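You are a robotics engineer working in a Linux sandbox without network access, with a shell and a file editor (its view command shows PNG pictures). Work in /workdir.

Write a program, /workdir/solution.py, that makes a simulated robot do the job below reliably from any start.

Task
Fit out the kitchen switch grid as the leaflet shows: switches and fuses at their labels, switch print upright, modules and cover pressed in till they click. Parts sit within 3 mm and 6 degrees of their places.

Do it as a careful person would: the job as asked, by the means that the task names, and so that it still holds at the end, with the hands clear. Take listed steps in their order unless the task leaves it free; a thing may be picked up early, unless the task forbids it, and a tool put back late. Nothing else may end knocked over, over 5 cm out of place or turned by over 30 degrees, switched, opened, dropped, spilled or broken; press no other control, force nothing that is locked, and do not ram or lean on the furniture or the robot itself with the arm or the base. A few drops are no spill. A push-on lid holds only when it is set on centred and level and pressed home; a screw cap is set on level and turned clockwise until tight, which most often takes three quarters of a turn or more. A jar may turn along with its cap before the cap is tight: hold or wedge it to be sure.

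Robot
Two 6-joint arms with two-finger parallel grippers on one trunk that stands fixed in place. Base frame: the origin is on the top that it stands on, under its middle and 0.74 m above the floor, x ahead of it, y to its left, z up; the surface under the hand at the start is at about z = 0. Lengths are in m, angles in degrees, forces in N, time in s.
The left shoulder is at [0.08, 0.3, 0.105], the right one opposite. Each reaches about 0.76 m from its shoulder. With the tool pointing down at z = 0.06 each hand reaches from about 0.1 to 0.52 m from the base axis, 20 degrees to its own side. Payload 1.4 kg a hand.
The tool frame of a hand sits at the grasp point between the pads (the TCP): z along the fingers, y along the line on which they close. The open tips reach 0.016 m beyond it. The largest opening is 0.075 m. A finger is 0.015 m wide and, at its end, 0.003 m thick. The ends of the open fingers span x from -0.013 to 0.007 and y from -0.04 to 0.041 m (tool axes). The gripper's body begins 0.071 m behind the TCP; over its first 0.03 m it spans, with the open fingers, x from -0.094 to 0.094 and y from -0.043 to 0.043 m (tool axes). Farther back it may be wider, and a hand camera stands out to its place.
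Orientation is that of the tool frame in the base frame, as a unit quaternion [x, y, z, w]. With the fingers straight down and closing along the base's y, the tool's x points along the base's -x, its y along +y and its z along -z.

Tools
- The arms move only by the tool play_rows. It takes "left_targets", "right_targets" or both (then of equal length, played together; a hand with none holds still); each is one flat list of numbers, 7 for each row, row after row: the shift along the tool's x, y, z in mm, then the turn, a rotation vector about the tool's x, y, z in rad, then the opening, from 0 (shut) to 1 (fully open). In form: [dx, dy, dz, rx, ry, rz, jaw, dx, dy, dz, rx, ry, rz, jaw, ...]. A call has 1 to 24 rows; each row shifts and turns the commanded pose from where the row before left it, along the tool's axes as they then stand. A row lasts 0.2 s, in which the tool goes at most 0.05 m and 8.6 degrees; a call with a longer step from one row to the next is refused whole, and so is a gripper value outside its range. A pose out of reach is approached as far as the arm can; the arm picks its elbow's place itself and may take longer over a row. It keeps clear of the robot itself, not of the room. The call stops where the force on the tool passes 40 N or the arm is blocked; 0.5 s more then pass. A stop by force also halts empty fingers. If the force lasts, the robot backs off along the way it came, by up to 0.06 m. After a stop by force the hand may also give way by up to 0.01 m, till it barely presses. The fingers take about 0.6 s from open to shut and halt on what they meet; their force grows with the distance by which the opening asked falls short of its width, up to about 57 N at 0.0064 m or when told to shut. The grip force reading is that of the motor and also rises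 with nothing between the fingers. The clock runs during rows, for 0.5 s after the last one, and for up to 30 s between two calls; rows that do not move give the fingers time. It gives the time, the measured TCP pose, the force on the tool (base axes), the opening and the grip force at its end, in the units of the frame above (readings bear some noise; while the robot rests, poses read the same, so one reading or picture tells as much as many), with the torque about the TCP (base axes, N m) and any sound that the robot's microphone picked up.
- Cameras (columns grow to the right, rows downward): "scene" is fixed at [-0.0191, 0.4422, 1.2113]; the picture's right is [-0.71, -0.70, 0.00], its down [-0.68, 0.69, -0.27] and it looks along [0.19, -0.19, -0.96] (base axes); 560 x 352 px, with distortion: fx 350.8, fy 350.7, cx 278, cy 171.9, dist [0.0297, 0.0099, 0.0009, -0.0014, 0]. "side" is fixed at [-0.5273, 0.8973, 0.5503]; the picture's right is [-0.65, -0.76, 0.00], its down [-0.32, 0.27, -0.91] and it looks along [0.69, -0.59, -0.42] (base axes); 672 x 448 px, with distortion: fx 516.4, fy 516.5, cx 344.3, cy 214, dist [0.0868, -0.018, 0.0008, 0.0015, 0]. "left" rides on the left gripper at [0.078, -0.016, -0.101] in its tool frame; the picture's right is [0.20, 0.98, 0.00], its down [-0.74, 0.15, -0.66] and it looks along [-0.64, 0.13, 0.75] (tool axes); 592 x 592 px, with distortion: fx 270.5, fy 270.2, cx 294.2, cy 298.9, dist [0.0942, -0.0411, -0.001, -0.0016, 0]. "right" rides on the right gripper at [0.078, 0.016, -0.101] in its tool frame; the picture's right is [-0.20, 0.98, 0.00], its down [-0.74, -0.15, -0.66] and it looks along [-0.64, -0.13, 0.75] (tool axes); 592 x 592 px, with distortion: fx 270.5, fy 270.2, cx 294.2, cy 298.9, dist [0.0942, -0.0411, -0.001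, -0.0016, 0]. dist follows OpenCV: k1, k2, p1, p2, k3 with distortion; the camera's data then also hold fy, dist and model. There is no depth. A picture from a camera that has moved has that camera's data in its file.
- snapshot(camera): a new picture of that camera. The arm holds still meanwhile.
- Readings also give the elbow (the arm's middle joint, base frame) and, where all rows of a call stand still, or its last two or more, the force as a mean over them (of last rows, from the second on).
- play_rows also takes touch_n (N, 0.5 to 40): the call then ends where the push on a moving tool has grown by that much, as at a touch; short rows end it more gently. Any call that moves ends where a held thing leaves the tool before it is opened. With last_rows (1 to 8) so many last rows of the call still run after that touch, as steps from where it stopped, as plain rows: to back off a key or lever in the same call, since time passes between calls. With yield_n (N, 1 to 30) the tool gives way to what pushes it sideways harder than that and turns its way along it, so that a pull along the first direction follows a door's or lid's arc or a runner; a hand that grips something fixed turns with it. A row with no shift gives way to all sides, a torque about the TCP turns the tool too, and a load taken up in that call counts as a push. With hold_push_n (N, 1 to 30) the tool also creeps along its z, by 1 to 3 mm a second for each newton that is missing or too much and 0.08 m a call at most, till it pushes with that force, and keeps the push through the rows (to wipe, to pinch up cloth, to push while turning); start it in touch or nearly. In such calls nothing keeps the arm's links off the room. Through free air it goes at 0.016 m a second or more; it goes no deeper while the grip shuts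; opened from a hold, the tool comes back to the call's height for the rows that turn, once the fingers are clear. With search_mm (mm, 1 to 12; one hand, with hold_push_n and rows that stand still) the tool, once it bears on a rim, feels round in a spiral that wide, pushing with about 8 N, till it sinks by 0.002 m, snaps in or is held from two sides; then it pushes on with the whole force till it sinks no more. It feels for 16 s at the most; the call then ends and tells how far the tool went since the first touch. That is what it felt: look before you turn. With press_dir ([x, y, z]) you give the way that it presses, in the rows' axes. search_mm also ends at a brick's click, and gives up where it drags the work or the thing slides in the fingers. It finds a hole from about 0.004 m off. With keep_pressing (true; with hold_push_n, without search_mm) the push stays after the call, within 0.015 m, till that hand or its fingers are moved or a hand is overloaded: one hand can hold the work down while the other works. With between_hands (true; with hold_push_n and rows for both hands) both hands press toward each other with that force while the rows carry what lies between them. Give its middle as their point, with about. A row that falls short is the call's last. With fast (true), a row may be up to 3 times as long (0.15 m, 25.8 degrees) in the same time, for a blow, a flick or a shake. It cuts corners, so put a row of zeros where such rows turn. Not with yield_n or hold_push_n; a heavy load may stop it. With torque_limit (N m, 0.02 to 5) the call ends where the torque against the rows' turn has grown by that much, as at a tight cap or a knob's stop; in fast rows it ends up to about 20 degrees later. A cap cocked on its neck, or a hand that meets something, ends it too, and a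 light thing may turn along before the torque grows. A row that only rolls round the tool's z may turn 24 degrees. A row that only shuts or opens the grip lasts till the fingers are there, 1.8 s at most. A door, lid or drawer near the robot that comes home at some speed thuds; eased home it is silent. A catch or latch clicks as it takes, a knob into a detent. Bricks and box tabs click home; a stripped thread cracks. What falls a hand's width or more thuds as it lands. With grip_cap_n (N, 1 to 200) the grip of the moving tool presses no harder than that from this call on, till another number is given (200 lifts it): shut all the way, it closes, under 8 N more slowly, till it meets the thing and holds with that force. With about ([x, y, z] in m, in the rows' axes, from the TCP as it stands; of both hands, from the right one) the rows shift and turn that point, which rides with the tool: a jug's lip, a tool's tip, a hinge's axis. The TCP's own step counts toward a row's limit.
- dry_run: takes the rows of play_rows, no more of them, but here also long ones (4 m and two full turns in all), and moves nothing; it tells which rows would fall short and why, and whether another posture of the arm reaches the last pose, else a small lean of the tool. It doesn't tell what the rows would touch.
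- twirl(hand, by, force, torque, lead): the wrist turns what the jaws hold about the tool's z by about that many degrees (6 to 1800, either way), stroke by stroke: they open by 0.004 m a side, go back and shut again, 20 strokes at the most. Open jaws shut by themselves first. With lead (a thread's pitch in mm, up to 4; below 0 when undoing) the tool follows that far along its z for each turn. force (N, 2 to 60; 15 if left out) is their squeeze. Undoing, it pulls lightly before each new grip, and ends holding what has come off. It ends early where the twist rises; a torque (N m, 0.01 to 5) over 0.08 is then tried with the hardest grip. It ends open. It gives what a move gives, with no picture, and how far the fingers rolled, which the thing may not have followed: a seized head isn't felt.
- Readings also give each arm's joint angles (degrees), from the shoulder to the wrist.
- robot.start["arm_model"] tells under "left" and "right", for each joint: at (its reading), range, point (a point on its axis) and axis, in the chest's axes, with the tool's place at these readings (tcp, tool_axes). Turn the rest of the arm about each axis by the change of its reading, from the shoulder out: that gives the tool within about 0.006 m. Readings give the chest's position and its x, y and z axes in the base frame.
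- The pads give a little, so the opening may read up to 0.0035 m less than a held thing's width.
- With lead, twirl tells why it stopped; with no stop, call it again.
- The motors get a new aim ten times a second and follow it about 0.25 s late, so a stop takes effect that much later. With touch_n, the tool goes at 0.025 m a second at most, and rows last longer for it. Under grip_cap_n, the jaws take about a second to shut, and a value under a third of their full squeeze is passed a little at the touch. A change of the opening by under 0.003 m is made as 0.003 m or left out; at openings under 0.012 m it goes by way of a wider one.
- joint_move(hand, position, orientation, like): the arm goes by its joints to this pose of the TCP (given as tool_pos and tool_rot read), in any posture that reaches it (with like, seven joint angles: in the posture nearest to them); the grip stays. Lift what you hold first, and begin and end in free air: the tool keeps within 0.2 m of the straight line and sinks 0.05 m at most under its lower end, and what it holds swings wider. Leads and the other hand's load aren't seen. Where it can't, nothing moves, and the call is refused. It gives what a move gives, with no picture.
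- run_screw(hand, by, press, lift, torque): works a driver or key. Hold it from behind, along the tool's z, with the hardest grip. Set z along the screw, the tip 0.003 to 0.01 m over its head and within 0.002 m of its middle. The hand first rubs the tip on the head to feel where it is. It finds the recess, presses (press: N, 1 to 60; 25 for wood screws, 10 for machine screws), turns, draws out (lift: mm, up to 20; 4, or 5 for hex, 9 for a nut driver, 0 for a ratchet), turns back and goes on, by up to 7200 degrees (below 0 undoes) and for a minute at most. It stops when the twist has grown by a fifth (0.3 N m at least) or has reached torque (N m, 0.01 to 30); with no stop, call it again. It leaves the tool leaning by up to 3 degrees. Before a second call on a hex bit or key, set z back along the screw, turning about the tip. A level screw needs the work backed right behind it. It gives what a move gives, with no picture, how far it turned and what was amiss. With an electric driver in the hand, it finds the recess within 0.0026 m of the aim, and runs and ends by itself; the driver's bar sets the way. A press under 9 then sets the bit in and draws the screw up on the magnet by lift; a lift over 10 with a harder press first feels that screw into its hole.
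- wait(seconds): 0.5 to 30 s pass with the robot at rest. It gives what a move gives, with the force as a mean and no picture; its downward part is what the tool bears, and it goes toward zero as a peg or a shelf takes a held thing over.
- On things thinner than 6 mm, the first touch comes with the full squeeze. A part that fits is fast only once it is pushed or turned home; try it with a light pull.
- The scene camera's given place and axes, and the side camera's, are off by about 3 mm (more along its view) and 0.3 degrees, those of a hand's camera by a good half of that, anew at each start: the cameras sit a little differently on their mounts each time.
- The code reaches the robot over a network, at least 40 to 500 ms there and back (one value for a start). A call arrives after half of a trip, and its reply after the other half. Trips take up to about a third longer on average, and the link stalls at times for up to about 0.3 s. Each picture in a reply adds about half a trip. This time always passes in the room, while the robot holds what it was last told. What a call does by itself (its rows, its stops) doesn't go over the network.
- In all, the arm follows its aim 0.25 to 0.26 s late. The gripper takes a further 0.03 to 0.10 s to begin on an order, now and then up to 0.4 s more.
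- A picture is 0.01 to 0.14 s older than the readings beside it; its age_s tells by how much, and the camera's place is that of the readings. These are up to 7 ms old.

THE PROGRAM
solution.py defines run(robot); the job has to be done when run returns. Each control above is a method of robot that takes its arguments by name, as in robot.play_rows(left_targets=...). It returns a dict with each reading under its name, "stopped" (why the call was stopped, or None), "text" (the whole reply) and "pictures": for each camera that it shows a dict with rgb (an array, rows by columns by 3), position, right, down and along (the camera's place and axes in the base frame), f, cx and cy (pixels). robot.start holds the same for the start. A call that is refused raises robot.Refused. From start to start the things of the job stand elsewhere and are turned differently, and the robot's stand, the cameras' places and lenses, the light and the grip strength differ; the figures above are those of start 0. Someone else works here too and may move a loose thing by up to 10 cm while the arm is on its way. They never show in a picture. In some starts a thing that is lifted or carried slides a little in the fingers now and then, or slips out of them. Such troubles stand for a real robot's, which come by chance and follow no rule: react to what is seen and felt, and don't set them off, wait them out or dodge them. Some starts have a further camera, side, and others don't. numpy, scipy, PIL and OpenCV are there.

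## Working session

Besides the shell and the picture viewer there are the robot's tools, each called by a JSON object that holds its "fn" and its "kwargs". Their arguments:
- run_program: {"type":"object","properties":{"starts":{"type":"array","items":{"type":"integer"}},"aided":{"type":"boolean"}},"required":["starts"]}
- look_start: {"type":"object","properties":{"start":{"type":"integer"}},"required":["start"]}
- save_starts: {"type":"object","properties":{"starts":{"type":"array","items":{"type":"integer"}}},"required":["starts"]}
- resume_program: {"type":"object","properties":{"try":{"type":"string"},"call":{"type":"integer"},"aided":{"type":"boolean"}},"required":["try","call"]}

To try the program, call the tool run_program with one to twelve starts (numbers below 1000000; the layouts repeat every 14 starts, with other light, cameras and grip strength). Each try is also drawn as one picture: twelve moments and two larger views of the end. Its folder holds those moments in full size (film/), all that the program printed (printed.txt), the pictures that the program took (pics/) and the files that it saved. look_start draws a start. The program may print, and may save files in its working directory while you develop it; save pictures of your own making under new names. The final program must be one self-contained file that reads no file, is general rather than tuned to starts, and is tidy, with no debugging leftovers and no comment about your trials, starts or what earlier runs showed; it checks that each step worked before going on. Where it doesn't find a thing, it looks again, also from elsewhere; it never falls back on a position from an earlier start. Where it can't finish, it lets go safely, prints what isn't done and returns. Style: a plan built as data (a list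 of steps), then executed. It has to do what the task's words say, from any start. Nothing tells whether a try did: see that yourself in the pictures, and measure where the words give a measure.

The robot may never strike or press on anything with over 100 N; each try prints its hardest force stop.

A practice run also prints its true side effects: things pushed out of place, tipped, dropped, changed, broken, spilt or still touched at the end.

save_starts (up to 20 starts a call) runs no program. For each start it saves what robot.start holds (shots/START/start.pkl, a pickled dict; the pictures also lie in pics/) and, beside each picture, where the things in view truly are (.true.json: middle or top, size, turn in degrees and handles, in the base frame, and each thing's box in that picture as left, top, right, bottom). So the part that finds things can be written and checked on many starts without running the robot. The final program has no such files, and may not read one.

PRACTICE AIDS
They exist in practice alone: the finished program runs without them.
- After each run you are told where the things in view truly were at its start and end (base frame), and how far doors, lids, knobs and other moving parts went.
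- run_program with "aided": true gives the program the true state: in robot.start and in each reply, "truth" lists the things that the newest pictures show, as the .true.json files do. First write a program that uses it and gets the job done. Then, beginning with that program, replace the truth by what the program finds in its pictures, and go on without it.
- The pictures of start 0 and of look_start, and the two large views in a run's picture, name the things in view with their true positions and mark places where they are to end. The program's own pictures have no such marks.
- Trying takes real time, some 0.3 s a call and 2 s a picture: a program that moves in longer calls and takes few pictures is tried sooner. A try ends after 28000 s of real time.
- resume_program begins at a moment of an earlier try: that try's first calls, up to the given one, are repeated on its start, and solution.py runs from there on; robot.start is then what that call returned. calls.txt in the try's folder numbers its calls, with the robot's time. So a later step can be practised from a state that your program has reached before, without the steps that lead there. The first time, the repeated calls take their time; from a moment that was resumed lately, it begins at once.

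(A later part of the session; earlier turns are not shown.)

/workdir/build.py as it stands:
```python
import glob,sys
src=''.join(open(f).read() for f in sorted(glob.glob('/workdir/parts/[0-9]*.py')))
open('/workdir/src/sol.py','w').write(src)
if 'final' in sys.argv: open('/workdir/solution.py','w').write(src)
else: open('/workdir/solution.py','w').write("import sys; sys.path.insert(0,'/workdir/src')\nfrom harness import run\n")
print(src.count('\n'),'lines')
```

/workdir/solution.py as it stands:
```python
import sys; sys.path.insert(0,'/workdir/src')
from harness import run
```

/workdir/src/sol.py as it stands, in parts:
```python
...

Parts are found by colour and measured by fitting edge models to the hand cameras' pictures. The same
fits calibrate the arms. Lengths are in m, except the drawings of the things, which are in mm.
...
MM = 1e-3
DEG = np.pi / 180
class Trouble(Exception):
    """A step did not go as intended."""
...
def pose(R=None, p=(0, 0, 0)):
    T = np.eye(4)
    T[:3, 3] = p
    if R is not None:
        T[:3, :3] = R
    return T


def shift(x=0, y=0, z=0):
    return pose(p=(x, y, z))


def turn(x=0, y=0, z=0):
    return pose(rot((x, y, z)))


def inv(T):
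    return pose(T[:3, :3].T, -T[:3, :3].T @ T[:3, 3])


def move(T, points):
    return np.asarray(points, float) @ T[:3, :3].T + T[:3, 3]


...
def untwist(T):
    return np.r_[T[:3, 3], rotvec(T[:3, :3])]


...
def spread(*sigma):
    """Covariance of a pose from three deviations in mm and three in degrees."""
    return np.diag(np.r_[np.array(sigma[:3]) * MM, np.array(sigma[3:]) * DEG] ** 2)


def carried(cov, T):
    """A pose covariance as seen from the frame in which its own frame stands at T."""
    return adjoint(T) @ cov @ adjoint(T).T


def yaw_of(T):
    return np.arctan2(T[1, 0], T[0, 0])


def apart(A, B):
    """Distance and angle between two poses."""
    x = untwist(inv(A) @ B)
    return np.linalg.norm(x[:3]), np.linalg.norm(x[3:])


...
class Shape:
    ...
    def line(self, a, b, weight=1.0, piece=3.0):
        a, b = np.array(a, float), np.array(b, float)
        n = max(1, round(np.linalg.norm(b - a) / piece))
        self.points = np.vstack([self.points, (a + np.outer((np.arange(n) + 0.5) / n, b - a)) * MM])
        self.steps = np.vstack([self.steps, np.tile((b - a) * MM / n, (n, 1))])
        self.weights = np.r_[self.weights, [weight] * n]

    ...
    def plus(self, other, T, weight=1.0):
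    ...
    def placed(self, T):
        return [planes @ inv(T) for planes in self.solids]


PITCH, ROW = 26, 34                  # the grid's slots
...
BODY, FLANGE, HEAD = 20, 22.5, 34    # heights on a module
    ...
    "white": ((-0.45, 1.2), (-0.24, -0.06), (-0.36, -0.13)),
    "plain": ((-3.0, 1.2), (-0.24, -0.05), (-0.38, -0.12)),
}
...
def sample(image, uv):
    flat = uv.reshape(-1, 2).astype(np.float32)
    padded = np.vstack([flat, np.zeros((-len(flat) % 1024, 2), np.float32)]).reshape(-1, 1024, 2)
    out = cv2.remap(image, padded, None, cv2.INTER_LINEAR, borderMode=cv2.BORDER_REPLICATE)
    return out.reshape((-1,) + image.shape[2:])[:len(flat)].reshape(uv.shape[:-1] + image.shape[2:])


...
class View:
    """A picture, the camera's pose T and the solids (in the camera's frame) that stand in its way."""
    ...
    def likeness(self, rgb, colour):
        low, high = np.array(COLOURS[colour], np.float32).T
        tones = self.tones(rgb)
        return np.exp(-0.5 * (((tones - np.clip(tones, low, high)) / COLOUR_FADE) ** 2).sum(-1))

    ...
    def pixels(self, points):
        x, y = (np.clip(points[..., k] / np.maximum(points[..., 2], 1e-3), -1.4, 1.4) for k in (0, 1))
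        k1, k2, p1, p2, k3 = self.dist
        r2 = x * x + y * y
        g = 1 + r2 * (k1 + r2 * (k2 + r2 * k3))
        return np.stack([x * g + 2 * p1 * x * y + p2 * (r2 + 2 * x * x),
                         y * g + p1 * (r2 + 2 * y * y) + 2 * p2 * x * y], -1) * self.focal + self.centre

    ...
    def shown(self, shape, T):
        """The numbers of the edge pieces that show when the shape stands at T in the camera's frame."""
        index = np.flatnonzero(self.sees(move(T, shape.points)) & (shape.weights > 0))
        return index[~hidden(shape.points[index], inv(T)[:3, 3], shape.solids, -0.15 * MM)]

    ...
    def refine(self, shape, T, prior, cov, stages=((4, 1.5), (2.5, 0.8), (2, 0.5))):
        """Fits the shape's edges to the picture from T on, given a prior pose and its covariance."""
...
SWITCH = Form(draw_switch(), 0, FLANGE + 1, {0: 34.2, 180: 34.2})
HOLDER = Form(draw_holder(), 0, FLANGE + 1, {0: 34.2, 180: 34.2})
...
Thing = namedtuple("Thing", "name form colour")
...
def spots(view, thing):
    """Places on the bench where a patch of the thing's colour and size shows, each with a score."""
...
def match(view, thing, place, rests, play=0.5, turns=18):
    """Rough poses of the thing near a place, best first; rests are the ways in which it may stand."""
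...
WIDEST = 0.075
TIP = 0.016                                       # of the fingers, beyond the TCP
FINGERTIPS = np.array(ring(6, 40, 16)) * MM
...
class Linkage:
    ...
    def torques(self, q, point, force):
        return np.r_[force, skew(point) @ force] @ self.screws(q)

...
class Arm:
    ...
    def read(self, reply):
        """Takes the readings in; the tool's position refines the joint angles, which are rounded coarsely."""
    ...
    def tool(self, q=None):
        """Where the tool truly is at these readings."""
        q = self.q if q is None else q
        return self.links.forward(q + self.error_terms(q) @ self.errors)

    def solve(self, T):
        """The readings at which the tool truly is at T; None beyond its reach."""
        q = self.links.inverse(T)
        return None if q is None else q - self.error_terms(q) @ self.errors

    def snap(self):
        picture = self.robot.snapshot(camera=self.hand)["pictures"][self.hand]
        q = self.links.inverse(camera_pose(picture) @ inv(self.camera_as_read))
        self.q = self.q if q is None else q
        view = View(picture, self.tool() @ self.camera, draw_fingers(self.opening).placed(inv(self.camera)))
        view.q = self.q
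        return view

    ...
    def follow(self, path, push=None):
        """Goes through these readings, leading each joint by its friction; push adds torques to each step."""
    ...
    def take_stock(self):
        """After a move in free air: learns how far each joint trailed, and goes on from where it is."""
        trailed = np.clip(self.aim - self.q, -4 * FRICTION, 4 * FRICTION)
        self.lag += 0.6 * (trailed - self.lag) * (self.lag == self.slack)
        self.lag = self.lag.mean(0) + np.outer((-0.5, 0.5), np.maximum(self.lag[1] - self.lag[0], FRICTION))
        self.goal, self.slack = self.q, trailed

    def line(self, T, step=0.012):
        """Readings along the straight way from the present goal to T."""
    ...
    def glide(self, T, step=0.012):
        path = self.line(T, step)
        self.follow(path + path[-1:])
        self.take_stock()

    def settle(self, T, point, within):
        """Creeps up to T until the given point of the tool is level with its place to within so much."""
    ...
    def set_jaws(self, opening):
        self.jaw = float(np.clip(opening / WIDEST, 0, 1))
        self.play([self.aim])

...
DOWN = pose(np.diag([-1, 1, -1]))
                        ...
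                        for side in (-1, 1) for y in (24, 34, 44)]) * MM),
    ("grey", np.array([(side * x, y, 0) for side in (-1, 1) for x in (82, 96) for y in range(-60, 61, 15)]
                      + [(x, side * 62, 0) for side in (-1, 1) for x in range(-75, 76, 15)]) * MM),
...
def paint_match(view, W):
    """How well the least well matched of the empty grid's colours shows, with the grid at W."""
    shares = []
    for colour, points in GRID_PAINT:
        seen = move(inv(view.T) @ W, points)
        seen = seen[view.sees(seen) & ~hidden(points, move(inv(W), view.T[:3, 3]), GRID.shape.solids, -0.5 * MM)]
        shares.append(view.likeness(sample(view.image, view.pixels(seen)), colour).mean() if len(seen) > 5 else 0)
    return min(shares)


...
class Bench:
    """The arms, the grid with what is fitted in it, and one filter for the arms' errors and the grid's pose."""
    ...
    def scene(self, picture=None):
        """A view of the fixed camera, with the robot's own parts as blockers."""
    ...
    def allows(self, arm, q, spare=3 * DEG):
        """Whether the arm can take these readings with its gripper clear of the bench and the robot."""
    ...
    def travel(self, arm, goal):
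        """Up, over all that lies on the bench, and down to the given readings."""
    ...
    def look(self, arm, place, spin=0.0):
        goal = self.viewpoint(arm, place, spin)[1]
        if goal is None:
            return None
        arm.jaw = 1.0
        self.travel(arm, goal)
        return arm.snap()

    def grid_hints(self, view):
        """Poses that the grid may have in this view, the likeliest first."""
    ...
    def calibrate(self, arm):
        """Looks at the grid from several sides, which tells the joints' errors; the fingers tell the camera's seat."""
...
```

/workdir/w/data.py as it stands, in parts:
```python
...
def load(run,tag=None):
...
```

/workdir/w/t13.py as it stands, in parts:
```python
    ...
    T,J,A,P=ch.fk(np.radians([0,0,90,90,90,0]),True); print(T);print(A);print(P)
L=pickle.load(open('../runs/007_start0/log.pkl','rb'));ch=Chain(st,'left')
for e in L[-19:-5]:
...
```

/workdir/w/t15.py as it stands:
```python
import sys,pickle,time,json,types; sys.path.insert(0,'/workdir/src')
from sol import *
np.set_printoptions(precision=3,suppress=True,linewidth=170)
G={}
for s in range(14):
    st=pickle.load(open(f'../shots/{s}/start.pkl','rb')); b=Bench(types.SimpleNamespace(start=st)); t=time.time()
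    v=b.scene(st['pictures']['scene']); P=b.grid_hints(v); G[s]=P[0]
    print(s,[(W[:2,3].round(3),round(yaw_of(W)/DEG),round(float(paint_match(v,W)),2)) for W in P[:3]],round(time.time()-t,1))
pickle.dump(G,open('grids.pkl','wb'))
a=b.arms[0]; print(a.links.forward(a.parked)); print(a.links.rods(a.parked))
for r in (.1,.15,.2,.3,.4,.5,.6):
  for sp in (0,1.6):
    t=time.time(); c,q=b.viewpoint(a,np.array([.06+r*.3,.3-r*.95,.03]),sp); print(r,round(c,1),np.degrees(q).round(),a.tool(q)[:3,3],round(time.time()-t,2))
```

```bash
cd /workdir/parts && python - <<'E'
p='/workdir/parts/60_eyes.py'; s=open(p).read()
s=s.replace('''("grey", np.array([(side * x''','''("light", np.array([(side * x''')
s=s.replace('''        shares.append(view.likeness(sample(view.image, view.pixels(seen)), colour).mean() if len(seen) > 5 else 0)''',
'''        shares.append(view.likeness(sample(view.image, view.pixels(seen)), colour).sum() / (len(seen) + 8) if len(seen) else 0)''')
open(p,'w').write(s)
p='/workdir/parts/30_vision.py'; s=open(p).read()
s=s.replace('''    "plain":''','''    "light": ((-0.9, 1.2), (-0.24, -0.05), (-0.38, -0.12)),
    "plain":''')
open(p,'w').write(s)
E
cat > 70_job.py <<'E'
# ---------------------------------------------------------------- the job

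Grip = namedtuple("Grip", "pose width")    # the tool's pose in the thing's frame, and the width that it holds
Choice = namedtuple("Choice", "cost arm grip seat")
IN_HAND = spread(2, 0.5, 2, 0.7, 3, 0.7)   # of a held thing, about the fingertips
ON_BENCH = spread(3, 3, 0.5, 0.4, 0.4, 6)


def grips(form):
    """The ways to hold a thing from above, each with a cost: upright is best."""
    for (angle, width), lean in itertools.product(form.widths.items(), (0, -10, 10, -20, 20, -30, 30)):
        height = form.tips + 6 * abs(np.sin(lean * DEG))
        G = turn(z=angle * DEG) @ shift(z=height * MM) @ DOWN @ turn(y=lean * DEG) @ shift(z=-TIP)
        yield abs(lean) / 10, Grip(G, width * MM)


class Job(Bench):
    def __init__(self, robot):
        super().__init__(robot)
        self.views, self.vacant, self.fitted = [], [], []

    def find_grid(self):
        view = self.scene(self.robot.start["pictures"]["scene"])
        self.first = view
        for W in self.grid_hints(view)[:3]:
            self.grid = W if np.sin(yaw_of(W)) < 0 else W @ turn(z=np.pi)
            self.main = min(self.arms, key=lambda arm: np.linalg.norm(arm.links.base - W[:3, 3]))
            self.calibrate(self.main)
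            return

    def recognise(self, arm, view, thing, place):
        """The thing's pose if this view shows it near the place."""
        shape, T = thing.form.shape, inv(view.T)
        finds = match(view, thing, place, [shift(z=thing.form.rest * MM)])[:3]
        poses = [find.W @ turn(z=a) for find in finds if find.colour > 0.25
                 for a in ((0, np.pi) if thing.form is SWITCH else (0,))]
        fits = [view.refine(shape, T @ W, T @ W, ON_BENCH + spread(0, 0, 2, 1, 1, 0)) for W in poses]
        if not fits:
            return None
        best = max(fits, key=lambda fit: fit.score)
        log('recognise', thing.name, place, [round(float(f.colour), 2) for f in finds], [round(f.score, 2) for f in fits])
        if best.score < 0.35:
            return None
        W = view.T @ best.T
        W = shift(*W[:2, 3], thing.form.rest * MM) @ turn(z=yaw_of(W))
        return self.measure(arm, view, shape, W, ON_BENCH)

    def on_grid(self, place):
        return (np.abs(move(inv(self.grid), place)[:2]) < (0.1, 0.07)).all()

    def find(self, thing):
        for _, place in spots(self.first, thing)[:8]:
            if self.on_grid(place) or any(np.linalg.norm(place[:2] - p[:2]) < 0.02 for p in self.vacant):
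                continue
            view = self.look(self.main, place)
            for _, near in spots(view, thing)[:4]:
                W = None if self.on_grid(near) else self.recognise(self.main, view, thing, near)
                if W is not None:
                    return W
        raise Trouble(f"the {thing.name} is not to be seen")

    def reaches(self, arm, T, rise):
        return all(self.allows(arm, arm.solve(shift(z=z) @ T)) for z in (0, rise))

    def choices(self, thing, W, seats):
        found = []
        for arm, (cost, grip), seat in itertools.product(self.arms, grips(thing.form), seats):
            if self.reaches(arm, W @ grip.pose, 0.045) and self.reaches(arm, self.grid @ seat @ grip.pose, 0.045):
                found.append(Choice(cost + (arm is not self.main), arm, grip, seat))
        return sorted(found, key=lambda choice: choice.cost)

    def pick(self, thing, W, arm, grip):
        shape = thing.form.shape
        arm.jaw = (grip.width + 0.011) / WIDEST
        above = shift(z=0.032)
        self.travel(arm, arm.solve(above @ W @ grip.pose))
        for _ in range(3):
            view = arm.snap()
            seen = self.measure(arm, view, shape, W, ON_BENCH)
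            if seen is None:
                raise Trouble("lost")
            W = seen
            distance, angle = apart(arm.tool(), above @ W @ grip.pose)
            log('pick', distance, angle / DEG)
            arm.glide(above @ W @ grip.pose)
            if distance < 0.008 and angle < 6 * DEG:
                break
        arm.glide(shift(z=0.003) @ W @ grip.pose)
        arm.settle(W @ grip.pose, (0, 0, TIP), 1.2 * MM)
        held = inv(arm.tool()) @ W
        arm.set_jaws(0)
        log('opening', arm.opening, arm.force)
        self.vacant.append(W[:3, 3])
        arm.take_stock()
        arm.glide(shift(z=0.025) @ arm.tool())
        held = self.in_hand(arm, arm.snap(), thing, held)
        arm.outline = np.vstack([FINGERTIPS, move(held, np.vstack(shape.corners))])
        return held

    def in_hand(self, arm, view, thing, held):
        cov = carried(IN_HAND, inv(held) @ shift(z=TIP))
        fit = view.track(thing.form.shape, inv(arm.camera) @ held, cov)
        log('in hand', round(fit.score, 2), untwist(shift(z=-TIP) @ arm.camera @ fit.T @ inv(held) @ shift(z=TIP)) / (MM, MM, MM, DEG, DEG, DEG), arm.opening)
        view.blockers += thing.form.shape.placed(fit.T)
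        return arm.camera @ fit.T

    def insert(self, thing, arm, held, seat):
        depth = BODY * MM
        self.travel(arm, arm.solve(shift(z=depth + 0.022) @ self.grid @ seat @ inv(held)))
        for k in range(4):
            view = arm.snap()
            held = self.in_hand(arm, view, thing, held)
            grid = self.measure(arm, view, self.assembly)
            home = grid @ seat @ inv(held)
            miss = untwist(inv(grid @ seat) @ arm.tool() @ held)
            log('miss', miss / (MM, MM, MM, DEG, DEG, DEG))
            if k == 0:
                arm.glide(shift(z=depth + 0.008) @ home)
            arm.settle(shift(z=depth + 0.004) @ home, held[:3, 3], 0.7 * MM)
            if k and np.linalg.norm(miss[:2]) < 1.2 * MM:
                break
        state = lambda: log('   ', untwist(inv(grid @ seat) @ arm.tool() @ held) / (MM, MM, MM, DEG, DEG, DEG), arm.force, arm.opening, [l for l in arm.heard.split('\n') if 'sound' in l or 'click' in l])
        state()
        arm.follow(arm.line(shift(z=depth - 0.006) @ home, 0.002)); state()
        arm.follow(arm.line(home, 0.004)); state()
        for force in (4, 8, 12, 16, 20, 25, 30, 35):
            arm.follow([arm.goal], [arm.links.torques(arm.goal, move(home, (0, 0, TIP)), np.array([0, 0, -force]))]); state()
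            if 'click' in arm.heard:
                break
        arm.follow([arm.goal] * 2); state()
        arm.snap()
        arm.set_jaws(0.044)
        arm.outline = FINGERTIPS
        arm.glide(shift(z=0.035) @ home)
        self.assembly = self.assembly.plus(thing.form.shape, seat)
        self.measure(arm, arm.snap(), self.assembly)

    def fit(self, thing, seats):
        W = self.find(thing)
        _, arm, grip, seat = self.choices(thing, W, seats)[0]
        log(thing.name, W[:3, 3], yaw_of(W) / DEG, arm.hand, grip.pose[:3, :3].round(2).tolist())
        held = self.pick(thing, W, arm, grip)
        self.insert(thing, arm, held, seat)


def slot(column, row, z):
    return shift((column - 2.5) * PITCH * MM, row * ROW * MM, z * MM)


SWITCHES = [("oven", "red"), ("hob", "black"), ("hood", "grey"), ("microwave", "yellow"), ("fridge", "green"), ("washer", "blue")]
PLAN = [(Job.find_grid,)]
PLAN += [(Job.fit, Thing(f"{name} switch", SWITCH, colour), [slot(k, 1, -BODY)]) for k, (name, colour) in enumerate(SWITCHES)]
PLAN += [(Job.fit, Thing("fuse module", HOLDER, "white"), [slot(k, -1, -BODY) @ turn(z=a) for a in (0, np.pi)]) for k in range(6)]


def log(*a):
    pass
E
cat > /workdir/src/harness.py <<'E'
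"""Development wrapper: logs, overlays, checkpoints."""
import sys,pickle,json,time,traceback,io,os,numpy as np,cv2
import sol
from sol import *
np.set_printoptions(precision=2,suppress=True,linewidth=200)
CFG=json.load(open('/workdir/cfg.json'))
class Rec:
    def __init__(s,robot): s._r=robot; s.start=robot.start; s.Refused=robot.Refused; s.calls=[]; s.n=0; s.t=0; s.truth=None
    def __getattr__(s,name):
        def f(**k):
            s.n+=1
            try: r=getattr(s._r,name)(**k)
            except s._r.Refused as e: s.calls.append((name,k,('refused',str(e)))); log('REFUSED',name,e); raise
            s.t=r.get('t',s.t); s.truth=r.get('truth',s.truth)
            c=dict(r); c['pictures']={a:{x:y for x,y in p.items() if x!='rgb'} for a,p in r.get('pictures',{}).items()}
            s.calls.append((name,k,c))
            if r.get('stopped'): log('STOPPED',r['stopped'])
            return r
        return f
REC=None; OUT=open('log.txt','w'); TRACKS=[]
def log(*a):
    print(f'[{REC.n if REC else 0}]',*[round(float(x),4) if isinstance(x,(float,np.floating)) else x for x in a],file=OUT,flush=True)
sol.log=log
_init=View.__init__
def init(s,*a,**k): _init(s,*a,**k); s.n=REC.n if REC else 0
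View.__init__=init
_track=View.track
def track(s,shape,T,cov,*a,**k):
    f=_track(s,shape,T,cov,*a,**k); i=s.shown(shape,f.T)
    TRACKS.append(dict(n=s.n,T0=T,cov=cov,T=f.T,info=f.info,score=f.score,uv=s.pixels(move(f.T,shape.points[i])).astype(np.float32),npts=len(shape.points),q=getattr(s,'q',None),cam=s.T)); return f
View.track=track
_measure=Bench.measure
def measure(s,arm,view,shape,W=None,*a,**k):
    W0=s.grid if W is None else W; r=_measure(s,arm,view,shape,W,*a,**k); t=TRACKS[-1]; t.update(hand=arm.hand,grid=W is None,ok=r is not None,mount=arm.camera)
    log('  measure','grid' if W is None else 'part',view.n,round(t['score'],2),untwist(inv(t['T0'])@t['T'])/(MM,MM,MM,DEG,DEG,DEG),'' if r is None or W is None else ('at',r[:3,3]*1000,round(yaw_of(r)/DEG,1)))
    return r
Bench.measure=measure
class P(pickle.Pickler):
    def persistent_id(s,o):
        if o is REC: return 'robot'
        for n in ('SWITCH','HOLDER','CARRIER','FRAME','COVER','GRID'):
            if o is getattr(sol,n): return n
class U(pickle.Unpickler):
    def persistent_load(s,i): return REC if i=='robot' else getattr(sol,i)
def gs(s): return {k:({} if k=='fields' else v) for k,v in s.__dict__.items() if k!='image'}
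View.__getstate__=gs
def run(robot):
    global REC
    REC=Rec(robot); first=0; t0=time.time()
    if CFG.get('resume'):
        job,first,REC.n=U(open(CFG['resume'],'rb')).load()
    else: job=Job(REC)
    try:
        for k,(step,*args) in enumerate(PLAN):
            if k<first or (CFG.get('steps') and k not in CFG['steps']): continue
            if CFG.get('ck',1): P(open(f'ck{k:02d}_{REC.n}.pkl','wb')).dump((job,k,REC.n))
            log('=== step',k,'t',REC.t,'real',round(time.time()-t0))
            if hasattr(job,'do'):
                if not job.do(step,*args): break
            else: step(job,*args)
            log('errors',*[a.errors/DEG for a in job.calibrated],'grid',job.grid[:3,3]*1000,round(yaw_of(job.grid)/DEG,1))
        if hasattr(job,'finish'): job.finish()
    except Exception: log(traceback.format_exc()); print(traceback.format_exc()[-600:])
    finally:
        log('end t',REC.t,'real',round(time.time()-t0),'cpu',round(time.process_time()))
        pickle.dump(dict(calls=REC.calls,tracks=TRACKS,start={k:v for k,v in robot.start.items()}),open('log.pkl','wb'))
E
cat > /workdir/w/ov.py <<'E'
import sys,pickle,glob,cv2,numpy as np
# ov.py run n1,n2,... [cols] [scale] [crop x0,y0,x1,y1] [raw]
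run=glob.glob(f'/workdir/runs/{int(sys.argv[1]):03d}_*')[0]; L=pickle.load(open(run+'/log.pkl','rb'))
ns=[int(x) for x in sys.argv[2].split(',')]; cols=int(sys.argv[3]) if len(sys.argv)>3 else 3; sc=float(sys.argv[4]) if len(sys.argv)>4 else 1.2
x0,y0,x1,y1=map(int,sys.argv[5].split(',')) if len(sys.argv)>5 else (0,0,592,400)
ims=[]
for n in ns:
    f=glob.glob(f'{run}/pics/{n:03d}_*.png')[0]; im=cv2.imread(f); im=(255*(im/255)**.8).astype(np.uint8); im=cv2.resize(im,None,fx=sc,fy=sc,interpolation=cv2.INTER_CUBIC)
    if 'raw' not in sys.argv:
      for t,c in zip([t for t in L['tracks'] if t['n']==n],[(0,255,0),(255,0,255),(255,255,0),(0,128,255)]*9):
        for u,v in (t['uv']+.5)*sc-.5: cv2.circle(im,(int(round(u)),int(round(v))),1 if sc>2.4 else 0,c,-1)
    im=im[int(y0*sc):int(y1*sc),int(x0*sc):int(x1*sc)]
    if 'scene' not in f: im=im[::-1,::-1]
    o=np.zeros((int(y1*sc)-int(y0*sc),int(x1*sc)-int(x0*sc),3),np.uint8); o[:im.shape[0],:im.shape[1]]=im
    cv2.putText(o,str(n),(3,16),0,.6,(0,255,255),1); ims.append(o)
ims+=[ims[0]*0]*(-len(ims)%cols)
cv2.imwrite('/workdir/w/a.png',np.vstack([np.hstack(ims[k:k+cols]) for k in range(0,len(ims),cols)]))
E
cd /workdir && echo '{"steps":[0,1,2]}' > cfg.json && python build.py && cd w && python t15.py | head -14
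```

```text
1104 lines
0 [(array([0.259, 0.298]), -90, 0.61), (array([ 0.225, -0.602]), -15, 0.39), (array([0.089, 0.305]), -91, 0.31)] 1.0
1 [(array([0.271, 0.301]), -90, 0.7), (array([0.096, 0.303]), -90, 0.32), (array([ 0.454, -0.368]), -145, 0.29)] 1.0
2 [(array([0.268, 0.196]), -89, 0.69), (array([0.097, 0.298]), -91, 0.32), (array([0.097, 0.298]), -90, 0.32)] 1.0
3 [(array([ 0.263, -0.004]), -90, 0.82), (array([0.094, 0.294]), -87, 0.32), (array([0.094, 0.274]), -89, 0.27)] 1.0
4 [(array([ 0.266, -0.184]), -91, 0.65), (array([0.014, 0.297]), -86, 0.49), (array([ 0.094, -0.29 ]), -85, 0.31)] 1.0
5 [(array([0.267, 0.304]), -90, 0.74), (array([0.087, 0.303]), -89, 0.39), (array([0.412, 0.591]), -90, 0.12)] 1.0
6 [(array([ 0.264, -0.195]), -90, 0.75), (array([0.089, 0.287]), -89, 0.43), (array([ 0.092, -0.298]), -89, 0.26)] 1.0
7 [(array([0.263, 0.301]), -90, 0.65), (array([0.096, 0.293]), -90, 0.33), (array([ 0.27 , -0.596]), -10, 0.26)] 1.0
8 [(array([ 0.265, -0.2  ]), -91, 0.78), (array([0.095, 0.28 ]), -91, 0.28), (array([ 0.098, -0.306]), -88, 0.19)] 1.0
9 [(array([0.254, 0.191]), -90, 0.61), (array([0.091, 0.296]), -89, 0.28), (array([0.09 , 0.294]), -90, 0.21)] 1.0
10 [(array([0.264, 0.306]), -92, 0.51), (array([0.1  , 0.309]), -90, 0.34), (array([ 0.289, -0.533]), -47, 0.28)] 1.0
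11 [(array([0.267, 0.286]), -90, 0.61), (array([0.096, 0.284]), -89, 0.35), (array([ 0.317, -0.554]), -45, 0.08)] 0.9
12 [(array([0.269, 0.305]), -90, 0.64), (array([0.101, 0.298]), -95, 0.36), (array([ 0.285, -0.52 ]), -160, 0.33)] 1.0
13 [(array([0.263, 0.304]), -91, 0.73), (array([0.087, 0.296]), -88, 0.4), (array([ 0.338, -0.45 ]), -36, 0.18)] 1.0
```

{"fn": "run_program", "kwargs": {"starts": [0], "aided": true}}

```text
start 0: the program ran to its end; ended at 196 s after 125 calls; force stops 0; side effects: none; picture: runs/008_start0/film.png
truly, at the start (base frame, m): thirteen amp fuse carrier middle [0.137, -0.158, 0.023], turned 155.0 degrees; three amp fuse carrier middle [0.12, -0.086, 0.023], turned 155.0 degrees; three amp fuse carrier middle [0.179, -0.178, 0.023], turned 155.0 degrees; thirteen amp fuse carrier middle [0.204, -0.125, 0.023], turned 155.0 degrees; five amp fuse carrier middle [0.162, -0.106, 0.023], turned 155.0 degrees; thirteen amp fuse carrier middle [0.096, -0.139, 0.023], turned 155.0 degrees; locking frame middle [0.435, 0.607, 0.018], turned -96.0 degrees; oven switch module middle [0.404, 0.425, 0.019], turned -103.0 degrees; hob switch module middle [0.126, 0.485, 0.019], turned -70.0 degrees; hood switch module middle [0.313, 0.568, 0.019], turned -93.0 degrees; microwave switch module middle [0.239, 0.651, 0.019], turned -51.0 degrees; fridge switch module middle [0.109, 0.542, 0.019], turned -113.0 degrees; washer switch module middle [0.317, 0.462, 0.019], turned -87.0 degrees; fuse module middle [0.119, 0.2, 0.017], turned -62.0 degrees; fuse module middle [0.156, 0.06, 0.017], turned -78.0 degrees; fuse module middle [0.09, 0.076, 0.017], turned -81.0 degrees
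truly, at the end (base frame, m): thirteen amp fuse carrier middle [0.137, -0.158, 0.023], turned 155.0 degrees; three amp fuse carrier middle [0.12, -0.086, 0.023], turned 155.0 degrees; three amp fuse carrier middle [0.179, -0.178, 0.023], turned 155.0 degrees; thirteen amp fuse carrier middle [0.204, -0.125, 0.023], turned 155.0 degrees; five amp fuse carrier middle [0.162, -0.106, 0.023], turned 155.0 degrees; thirteen amp fuse carrier middle [0.096, -0.139, 0.023], turned 155.0 degrees; locking frame middle [0.435, 0.607, 0.018], turned -96.0 degrees; oven switch module middle [0.299, 0.365, 0.043], turned -90.0 degrees; hob switch module middle [0.121, 0.484, 0.019], turned -71.0 degrees; hood switch module middle [0.313, 0.568, 0.019], turned -93.0 degrees; microwave switch module middle [0.239, 0.651, 0.019], turned -51.0 degrees; fridge switch module middle [0.109, 0.542, 0.019], turned -113.0 degrees; washer switch module middle [0.317, 0.462, 0.019], turned -87.0 degrees; fuse module middle [0.119, 0.2, 0.017], turned -62.0 degrees; fuse module middle [0.156, 0.06, 0.017], turned -78.0 degrees; fuse module middle [0.09, 0.076, 0.017], turned -81.0 degrees
```

```bash
cd /workdir && cat runs/008_start0/log.txt
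```

```text
[0] === step 0 t 0 real 0
[5]   measure grid 5 0.72 [-7.38  7.99  5.59 -1.92  2.16 -0.83] 
[7]   measure grid 7 0.72 [ 1.34 -0.21  0.44 -0.12 -0.06 -0.25] 
[9]   measure grid 9 0.71 [-3.76 -1.08 -0.34 -0.08 -0.    0.24] 
[11]   measure grid 11 0.72 [-1.63 -2.87 -1.57 -0.22 -0.17  0.15] 
[14]   measure grid 14 0.73 [ 2.53 -1.18  0.14  0.09  0.04 -0.34] 
[16]   measure grid 16 0.69 [-1.3  -3.24 -0.97  0.03  0.27 -0.28] 
[16] errors [-0.59 -2.65  2.88 -2.63 -2.02 -0.14  0.    0.06  0.   -1.38 -1.6  -0.  ] grid [265.22 294.66  42.51] -92.0
[16] === step 1 t 42.0 real 33
[19] recognise oven switch [0.4  0.42 0.03] [0.83, 0.85, 0.72] [np.float64(0.47), np.float64(0.43), np.float64(0.47), np.float64(0.43), np.float64(0.23), np.float64(0.19)]
[19]   measure part 19 0.47 [ 0.07 -0.03 -0.4   0.14  0.32  0.06] ('at', array([412.74, 416.71,  -0.12]), np.float64(-105.0))
[19] oven switch [ 0.41  0.42 -0.  ] -104.958 left [[1.0, -0.0, 0.0], [-0.0, -1.0, 0.0], [0.0, 0.0, -1.0]]
[21]   measure part 21 0.55 [ 0.38 -4.16  1.97 -0.04  0.28  0.19] ('at', array([409.2 , 416.76,   0.33]), np.float64(-104.9))
[21] pick 0.0037 0.3548
[27] opening 0.0328 [ 1.   0.6 -0.1]
[29] in hand 0.55 [ 1.98 -1.9  -1.04  0.53 -0.69 -0.77] 0.0328
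[31] in hand 0.57 [ 0.19 -0.1  -0.27  0.34  0.08 -0.1 ] 0.0328
[31]   measure grid 31 0.72 [ 1.09 -0.58  0.36  0.07 -0.33 -0.06] 
[31] miss [-0.07  1.99 45.02  0.5   0.39  0.2 ]
[34] in hand 0.57 [-0.08  0.02  0.19  0.07  0.03 -0.01] 0.0328
[34]   measure grid 34 0.73 [-0.08 -0.71  0.62  0.07 -0.23  0.16] 
[34] miss [ 0.22  1.02 24.14 -0.    0.04 -0.04]
[35]     [ 0.17 -0.37 23.01 -0.05  0.08 -0.13] [ 0.4 -0.7  0.7] 0.0328 []
[36]     [-0.91 -0.17 14.5  -0.07  0.1  -0.17] [ 1.2 -0.5 -0.2] 0.0328 []
[37]     [-0.75 -0.48  7.2   0.23  0.07 -0.26] [-0.1  0.2  6.9] 0.0328 []
[38]     [-1.44 -0.97  4.7   0.23  0.11 -0.21] [ 0.9 -0.2  8.7] 0.0328 []
[39]     [-1.72 -1.36  3.45 -0.01  0.11 -0.2 ] [-1.2 -0.2 11.1] 0.0328 []
[40]     [-1.5  -1.3   3.18 -0.06  0.12 -0.17] [-0.9  0.8 16.1] 0.0328 []
[41]     [-1.4  -1.63 -1.08 -0.28  0.09 -0.22] [-1.5  0.3 15.8] 0.0328 []
[42]     [-1.28 -1.76 -1.27 -0.33  0.06 -0.12] [-0.8  0.4 21.9] 0.0328 []
[43]     [-1.14 -2.53 -2.58 -0.64 -0.07 -0.09] [-1.4 -1.2 25.6] 0.0328 []
[44]     [-0.78 -4.68 -5.1  -1.2  -0.24 -0.02] [-1.  -0.8 29. ] 0.0328 []
[45]     [-0.46 -4.72 -5.3  -1.21 -0.23 -0.09] [-0.3 -1.2 32.4] 0.0328 []
[46]     [ 0.29 -0.79 -0.21  0.07 -0.25 -0.26] [-0.9 -1.   1.8] 0.0328 []
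[50]   measure grid 50 0.66 [ 1.03 -0.59  0.91  0.02 -0.26 -0.05] 
[50] errors [-0.75 -2.76  2.7  -2.63 -1.88  0.23  0.    0.1   0.   -1.23 -1.44 -0.  ] grid [265.41 293.92  42.9 ] -91.8
[50] === step 2 t 90.0 real 74
[55] recognise hob switch [ 0.07 -0.27  0.03] [0.43, 0.41, 0.4] [np.float64(0.19), np.float64(0.23), np.float64(0.14), np.float64(0.13), np.float64(0.14), np.float64(0.15)]
[58] recognise hob switch [0.08 0.38 0.03] [0.4, 0.42, 0.41] [np.float64(0.23), np.float64(0.23), np.float64(0.11), np.float64(0.11), np.float64(0.1), np.float64(0.1)]
[58] recognise hob switch [0.13 0.47 0.03] [0.57, 0.56, 0.56] [np.float64(0.58), np.float64(0.54), np.float64(0.58), np.float64(0.54), np.float64(0.5), np.float64(0.51)]
[58]   measure part 58 0.55 [ 0.27  0.04 -1.3  -0.33  0.37 -0.15] ('at', array([135.47, 478.08,  -0.51]), np.float64(-72.4))
[58] hob switch [ 0.14  0.48 -0.  ] -72.4103 left [[1.0, -0.0, 0.0], [-0.0, -1.0, 0.0], [0.0, 0.0, -1.0]]
[60]   measure part 60 0.61 [-1.41 -0.72 -0.62 -0.08  0.66  0.28] ('at', array([134.53, 479.12,  -0.84]), np.float64(-72.2))
[60] pick 0.0141 4.9743
[62]   measure part 62 0.61 [-0.88 -0.26 -0.14 -0.09  0.32  0.07] ('at', array([134.09, 479.8 ,  -0.92]), np.float64(-72.1))
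[62] pick 0.0148 5.1255
[64]   measure part 64 0.62 [ 0.41  0.19 -0.19 -0.06  0.1  -0.13] ('at', array([134.39, 479.51,  -1.06]), np.float64(-72.2))
[64] pick 0.0165 5.463
[74] opening 0.0 [ 0.5 -0.8 13.3]
[76] in hand 0.16 [ -6.74  -0.22  -0.8    0.29 -10.28  -0.38] 0.0
[78] in hand 0.3 [ 1.33  0.49 -0.65 -0.15 -4.95  0.61] 0.0
[78]   measure grid 78 0.7 [ 1.54  0.18 -0.52  0.14 -0.3  -0.08] 
[78] miss [-16.21   1.43  41.55  -0.52   5.04   4.5 ]
[87] in hand 0.4 [-2.74  0.36  0.08 -0.12 -5.64 -0.19] 0.0
[87]   measure grid 87 0.71 [ 2.23 -1.18  0.15 -0.1  -0.38 -0.1 ] 
[87] miss [-21.03  -0.92  23.12  -1.23   5.63   5.08]
[95] in hand 0.44 [-5.44 -0.14 -3.11 -0.12 -4.04 -0.08] 0.0
[95]   measure grid 95 0.71 [ 1.35 -1.34  0.31 -0.26 -0.34  0.25] 
[95] miss [-20.41  -2.18  24.57  -1.08   3.85   4.31]
[103] in hand 0.41 [-2.95 -0.6  -2.03 -0.12 -1.57  0.07] 0.0
[103]   measure grid 103 0.73 [ 2.62 -0.78  0.28 -0.08 -0.38 -0.12] 
[103] miss [-20.78  -2.49  24.47  -1.05   1.53   5.02]
[110]     [-12.5   -3.    23.57  -0.86  -0.24   4.74] [-1.3 -1.3 -0.6] 0.0 []
[111]     [-16.27  -0.06  13.63  -0.05   0.34   4.71] [1.6 1.  1.1] 0.0 []
[112]     [-15.23   0.61   2.39   0.31   0.37   4.57] [-1.6 -0.5  3.4] 0.0 []
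[113]     [-15.81  -0.02   1.02   0.02   0.42   4.47] [-1.8  0.4  6.9] 0.0 []
[114]     [-16.44  -0.4    0.63  -0.03   0.56   4.41] [-2.2 -1.2 10.8] 0.0 []
[115]     [-16.56  -0.91   0.21  -0.15   0.61   4.39] [ 0.3  0.5 14.7] 0.0 []
[116]     [-16.77  -1.25  -0.22  -0.31   0.77   4.35] [-1.5  0.5 18.4] 0.0 []
[117]     [-17.25  -1.56  -0.63  -0.42   0.82   4.29] [-2.8  0.5 21.5] 0.0 []
[118]     [-17.57  -1.89  -1.12  -0.53   0.97   4.22] [-3.2  0.2 28.2] 0.0 []
[119]     [-17.48  -3.17  -3.27  -1.01   0.83   4.23] [-1.3 -1.  31.2] 0.0 []
[120]     [-16.96  -5.1   -4.87  -1.49   0.75   4.19] [-1.3 -2.3 35.6] 0.0 []
[121]     [-14.25   0.02   1.81   0.05  -0.04   4.55] [-0.2  0.8  3.7] 0.0 []
[125]   measure grid 125 0.65 [ 1.29 -0.32  0.04 -0.03 -0.27  0.11] 
[125] errors [-0.76 -2.69  1.66 -2.49 -1.75  0.32  0.    0.12  0.11 -0.47 -1.31 -0.  ] grid [266.07 293.35  43.76] -91.8
[125] end t 195.1 real 148 cpu 12
```

```bash
cd /workdir/w && cat > txt.py <<'E'
import sys,pickle,glob,re
run=glob.glob(f'/workdir/runs/{int(sys.argv[1]):03d}_*')[0]; L=pickle.load(open(run+'/log.pkl','rb'))
for i,(n,k,r) in enumerate(L['calls'],1):
    if isinstance(r,tuple): print(i,n,r); continue
    x=[l for l in r['text'].split('\n') if not re.match(r'(t:|left_|right_|chest|(left|right) joints allow|.*\.png)',l)]
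    ex=[k for k in r if not re.match(r't$|left_|right_|chest|text|stopped|pictures|truth|taken|(left|right) joints allow',k)]
    if n!='snapshot' and (x or ex): print(i,n,x,{k:r[k] for k in ex})
E
python txt.py 8; python ov.py 8 21,29,34,47,50,60 3 1.1
```

```text
41 play_rows ['heard: snap'] {'heard': 'snap'}
54 play_rows ['left hand out of reach, approached as far as the arm can: row 7 (row 7: the arm would meet the other arm; short by 0.014 m and 1.0 degrees)'] {'left hand out of reach, approached as far as the arm can': 'row 7 (row 7: the arm would meet the other arm; short by 0.014 m and 1.0 degrees)'}Traceback (most recent call last):
  File "/workdir/w/ov.py", line 8, in <module>
    f=glob.glob(f'{run}/pics/{n:03d}_*.png')[0]; im=cv2.imread(f); im=(255*(im/255)**.8).astype(np.uint8); im=cv2.resize(im,None,fx=sc,fy=sc,interpolation=cv2.INTER_CUBIC)
      ~~~~~~~~~~~~~~~~~~~~~~~~~~~~~~~~~~~~~~^^^
IndexError: list index out of range
```

View /workdir/w/a.png

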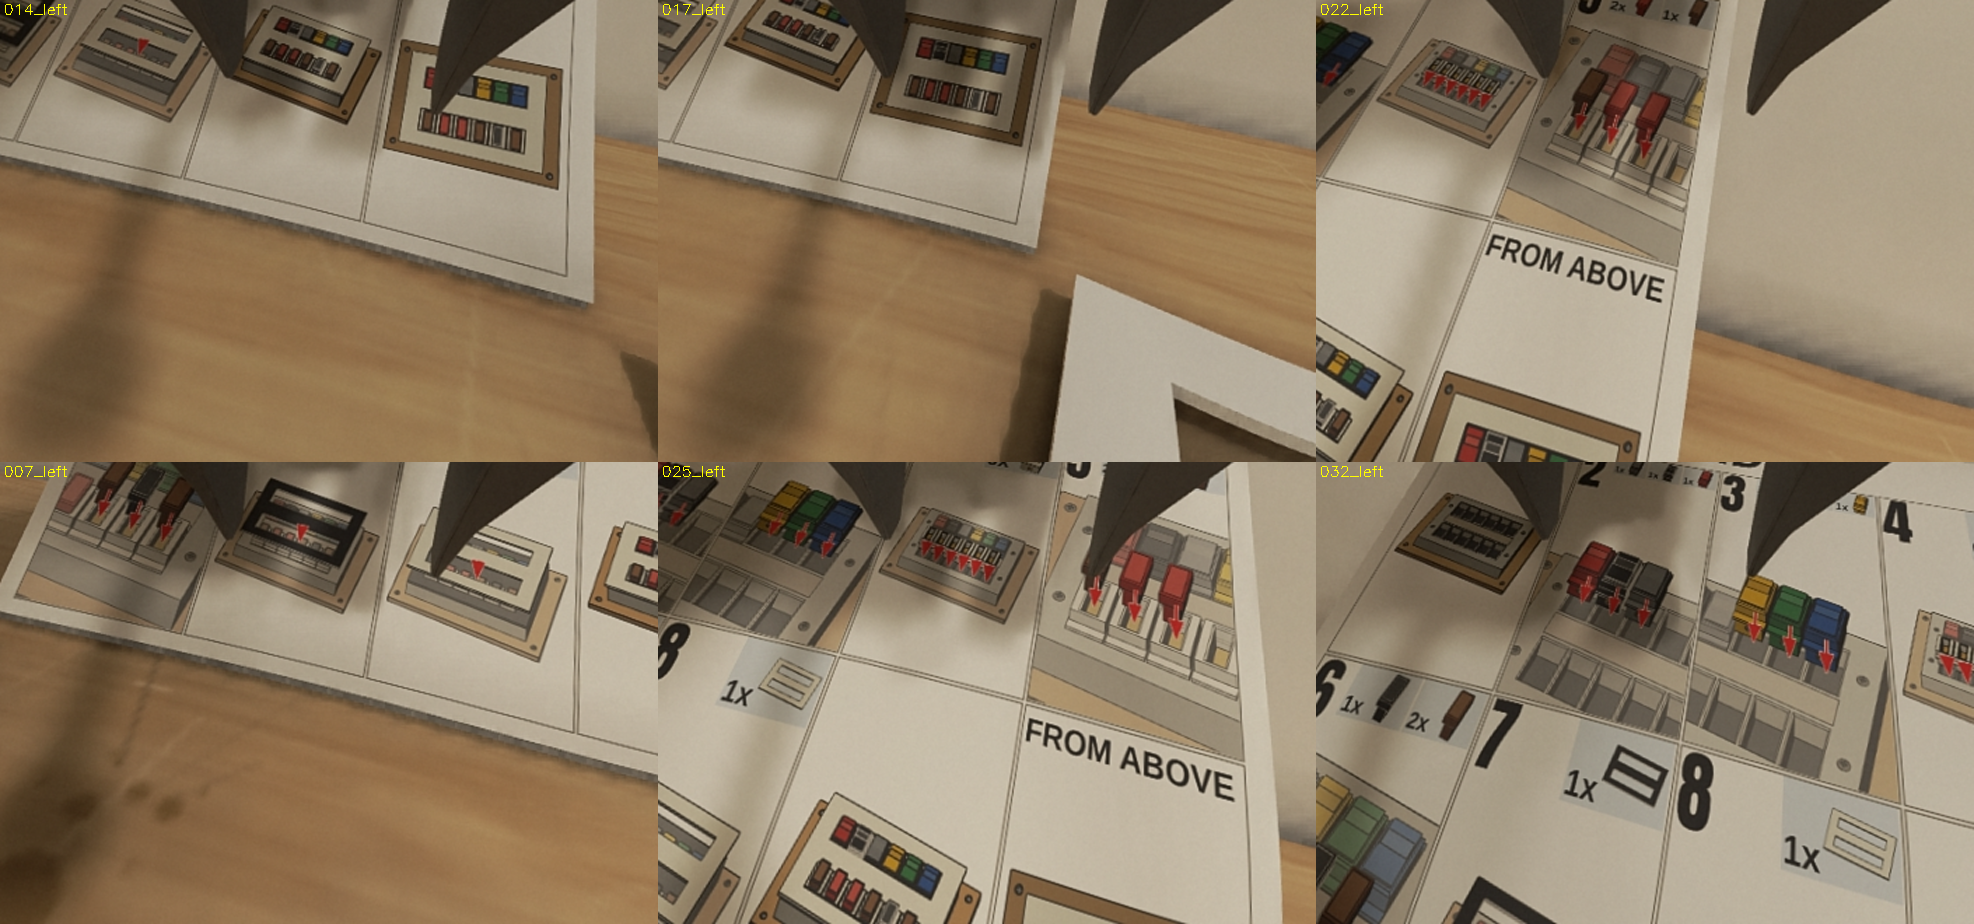

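```bash
cd /workdir/w && ls ../runs/008_start0/pics/*.png | tail -n +5 | xargs -n1 basename | tr '\n' ' '; head -12 ../runs/008_start0/calls.txt | cut -c1-150; python - <<'E'
s=open('ov.py').read()
s=s.replace("f=glob.glob(f'{run}/pics/{n:03d}_*.png')[0];","f=F[n];")
s=s.replace("ims=[]\n","ims=[]\nF=dict(zip([i for i,c in enumerate(L['calls'],L.get('n0',0)+1) if c[0]=='snapshot'][::-1],sorted([f for f in glob.glob(run+'/pics/*.png') if '/000_' not in f],key=lambda f:int(f.split('/')[-1].split('_')[0]))[::-1]))\n",1)
open('ov.py','w').write(s)
E
python ov.py 8 21,29,34,47,50,60 3 1.1
```

```text
006_left.png 009_left.png 012_left.png 015_left.png 020_left.png 022_left.png 027_left.png 030_left.png 039_left.png 042_left.png 045_left.png 061_left.png 064_left.png 068_left.png 071_left.png 075_left.png 078_left.png 080_left.png 082_left.png 096_left.png 099_left.png 109_left.png 118_left.png 127_left.png 148_left.png 151_left.png 1 5.6 s play_rows
2 6.6 s joint_move
3 9.2 s play_rows
4 10.3 s joint_move
5 10.6 s snapshot
6 13.7 s play_rows
7 13.9 s snapshot
8 19.7 s play_rows
9 20.0 s snapshot
10 25.3 s play_rows
11 25.6 s snapshot
12 31.6 s play_rows
```

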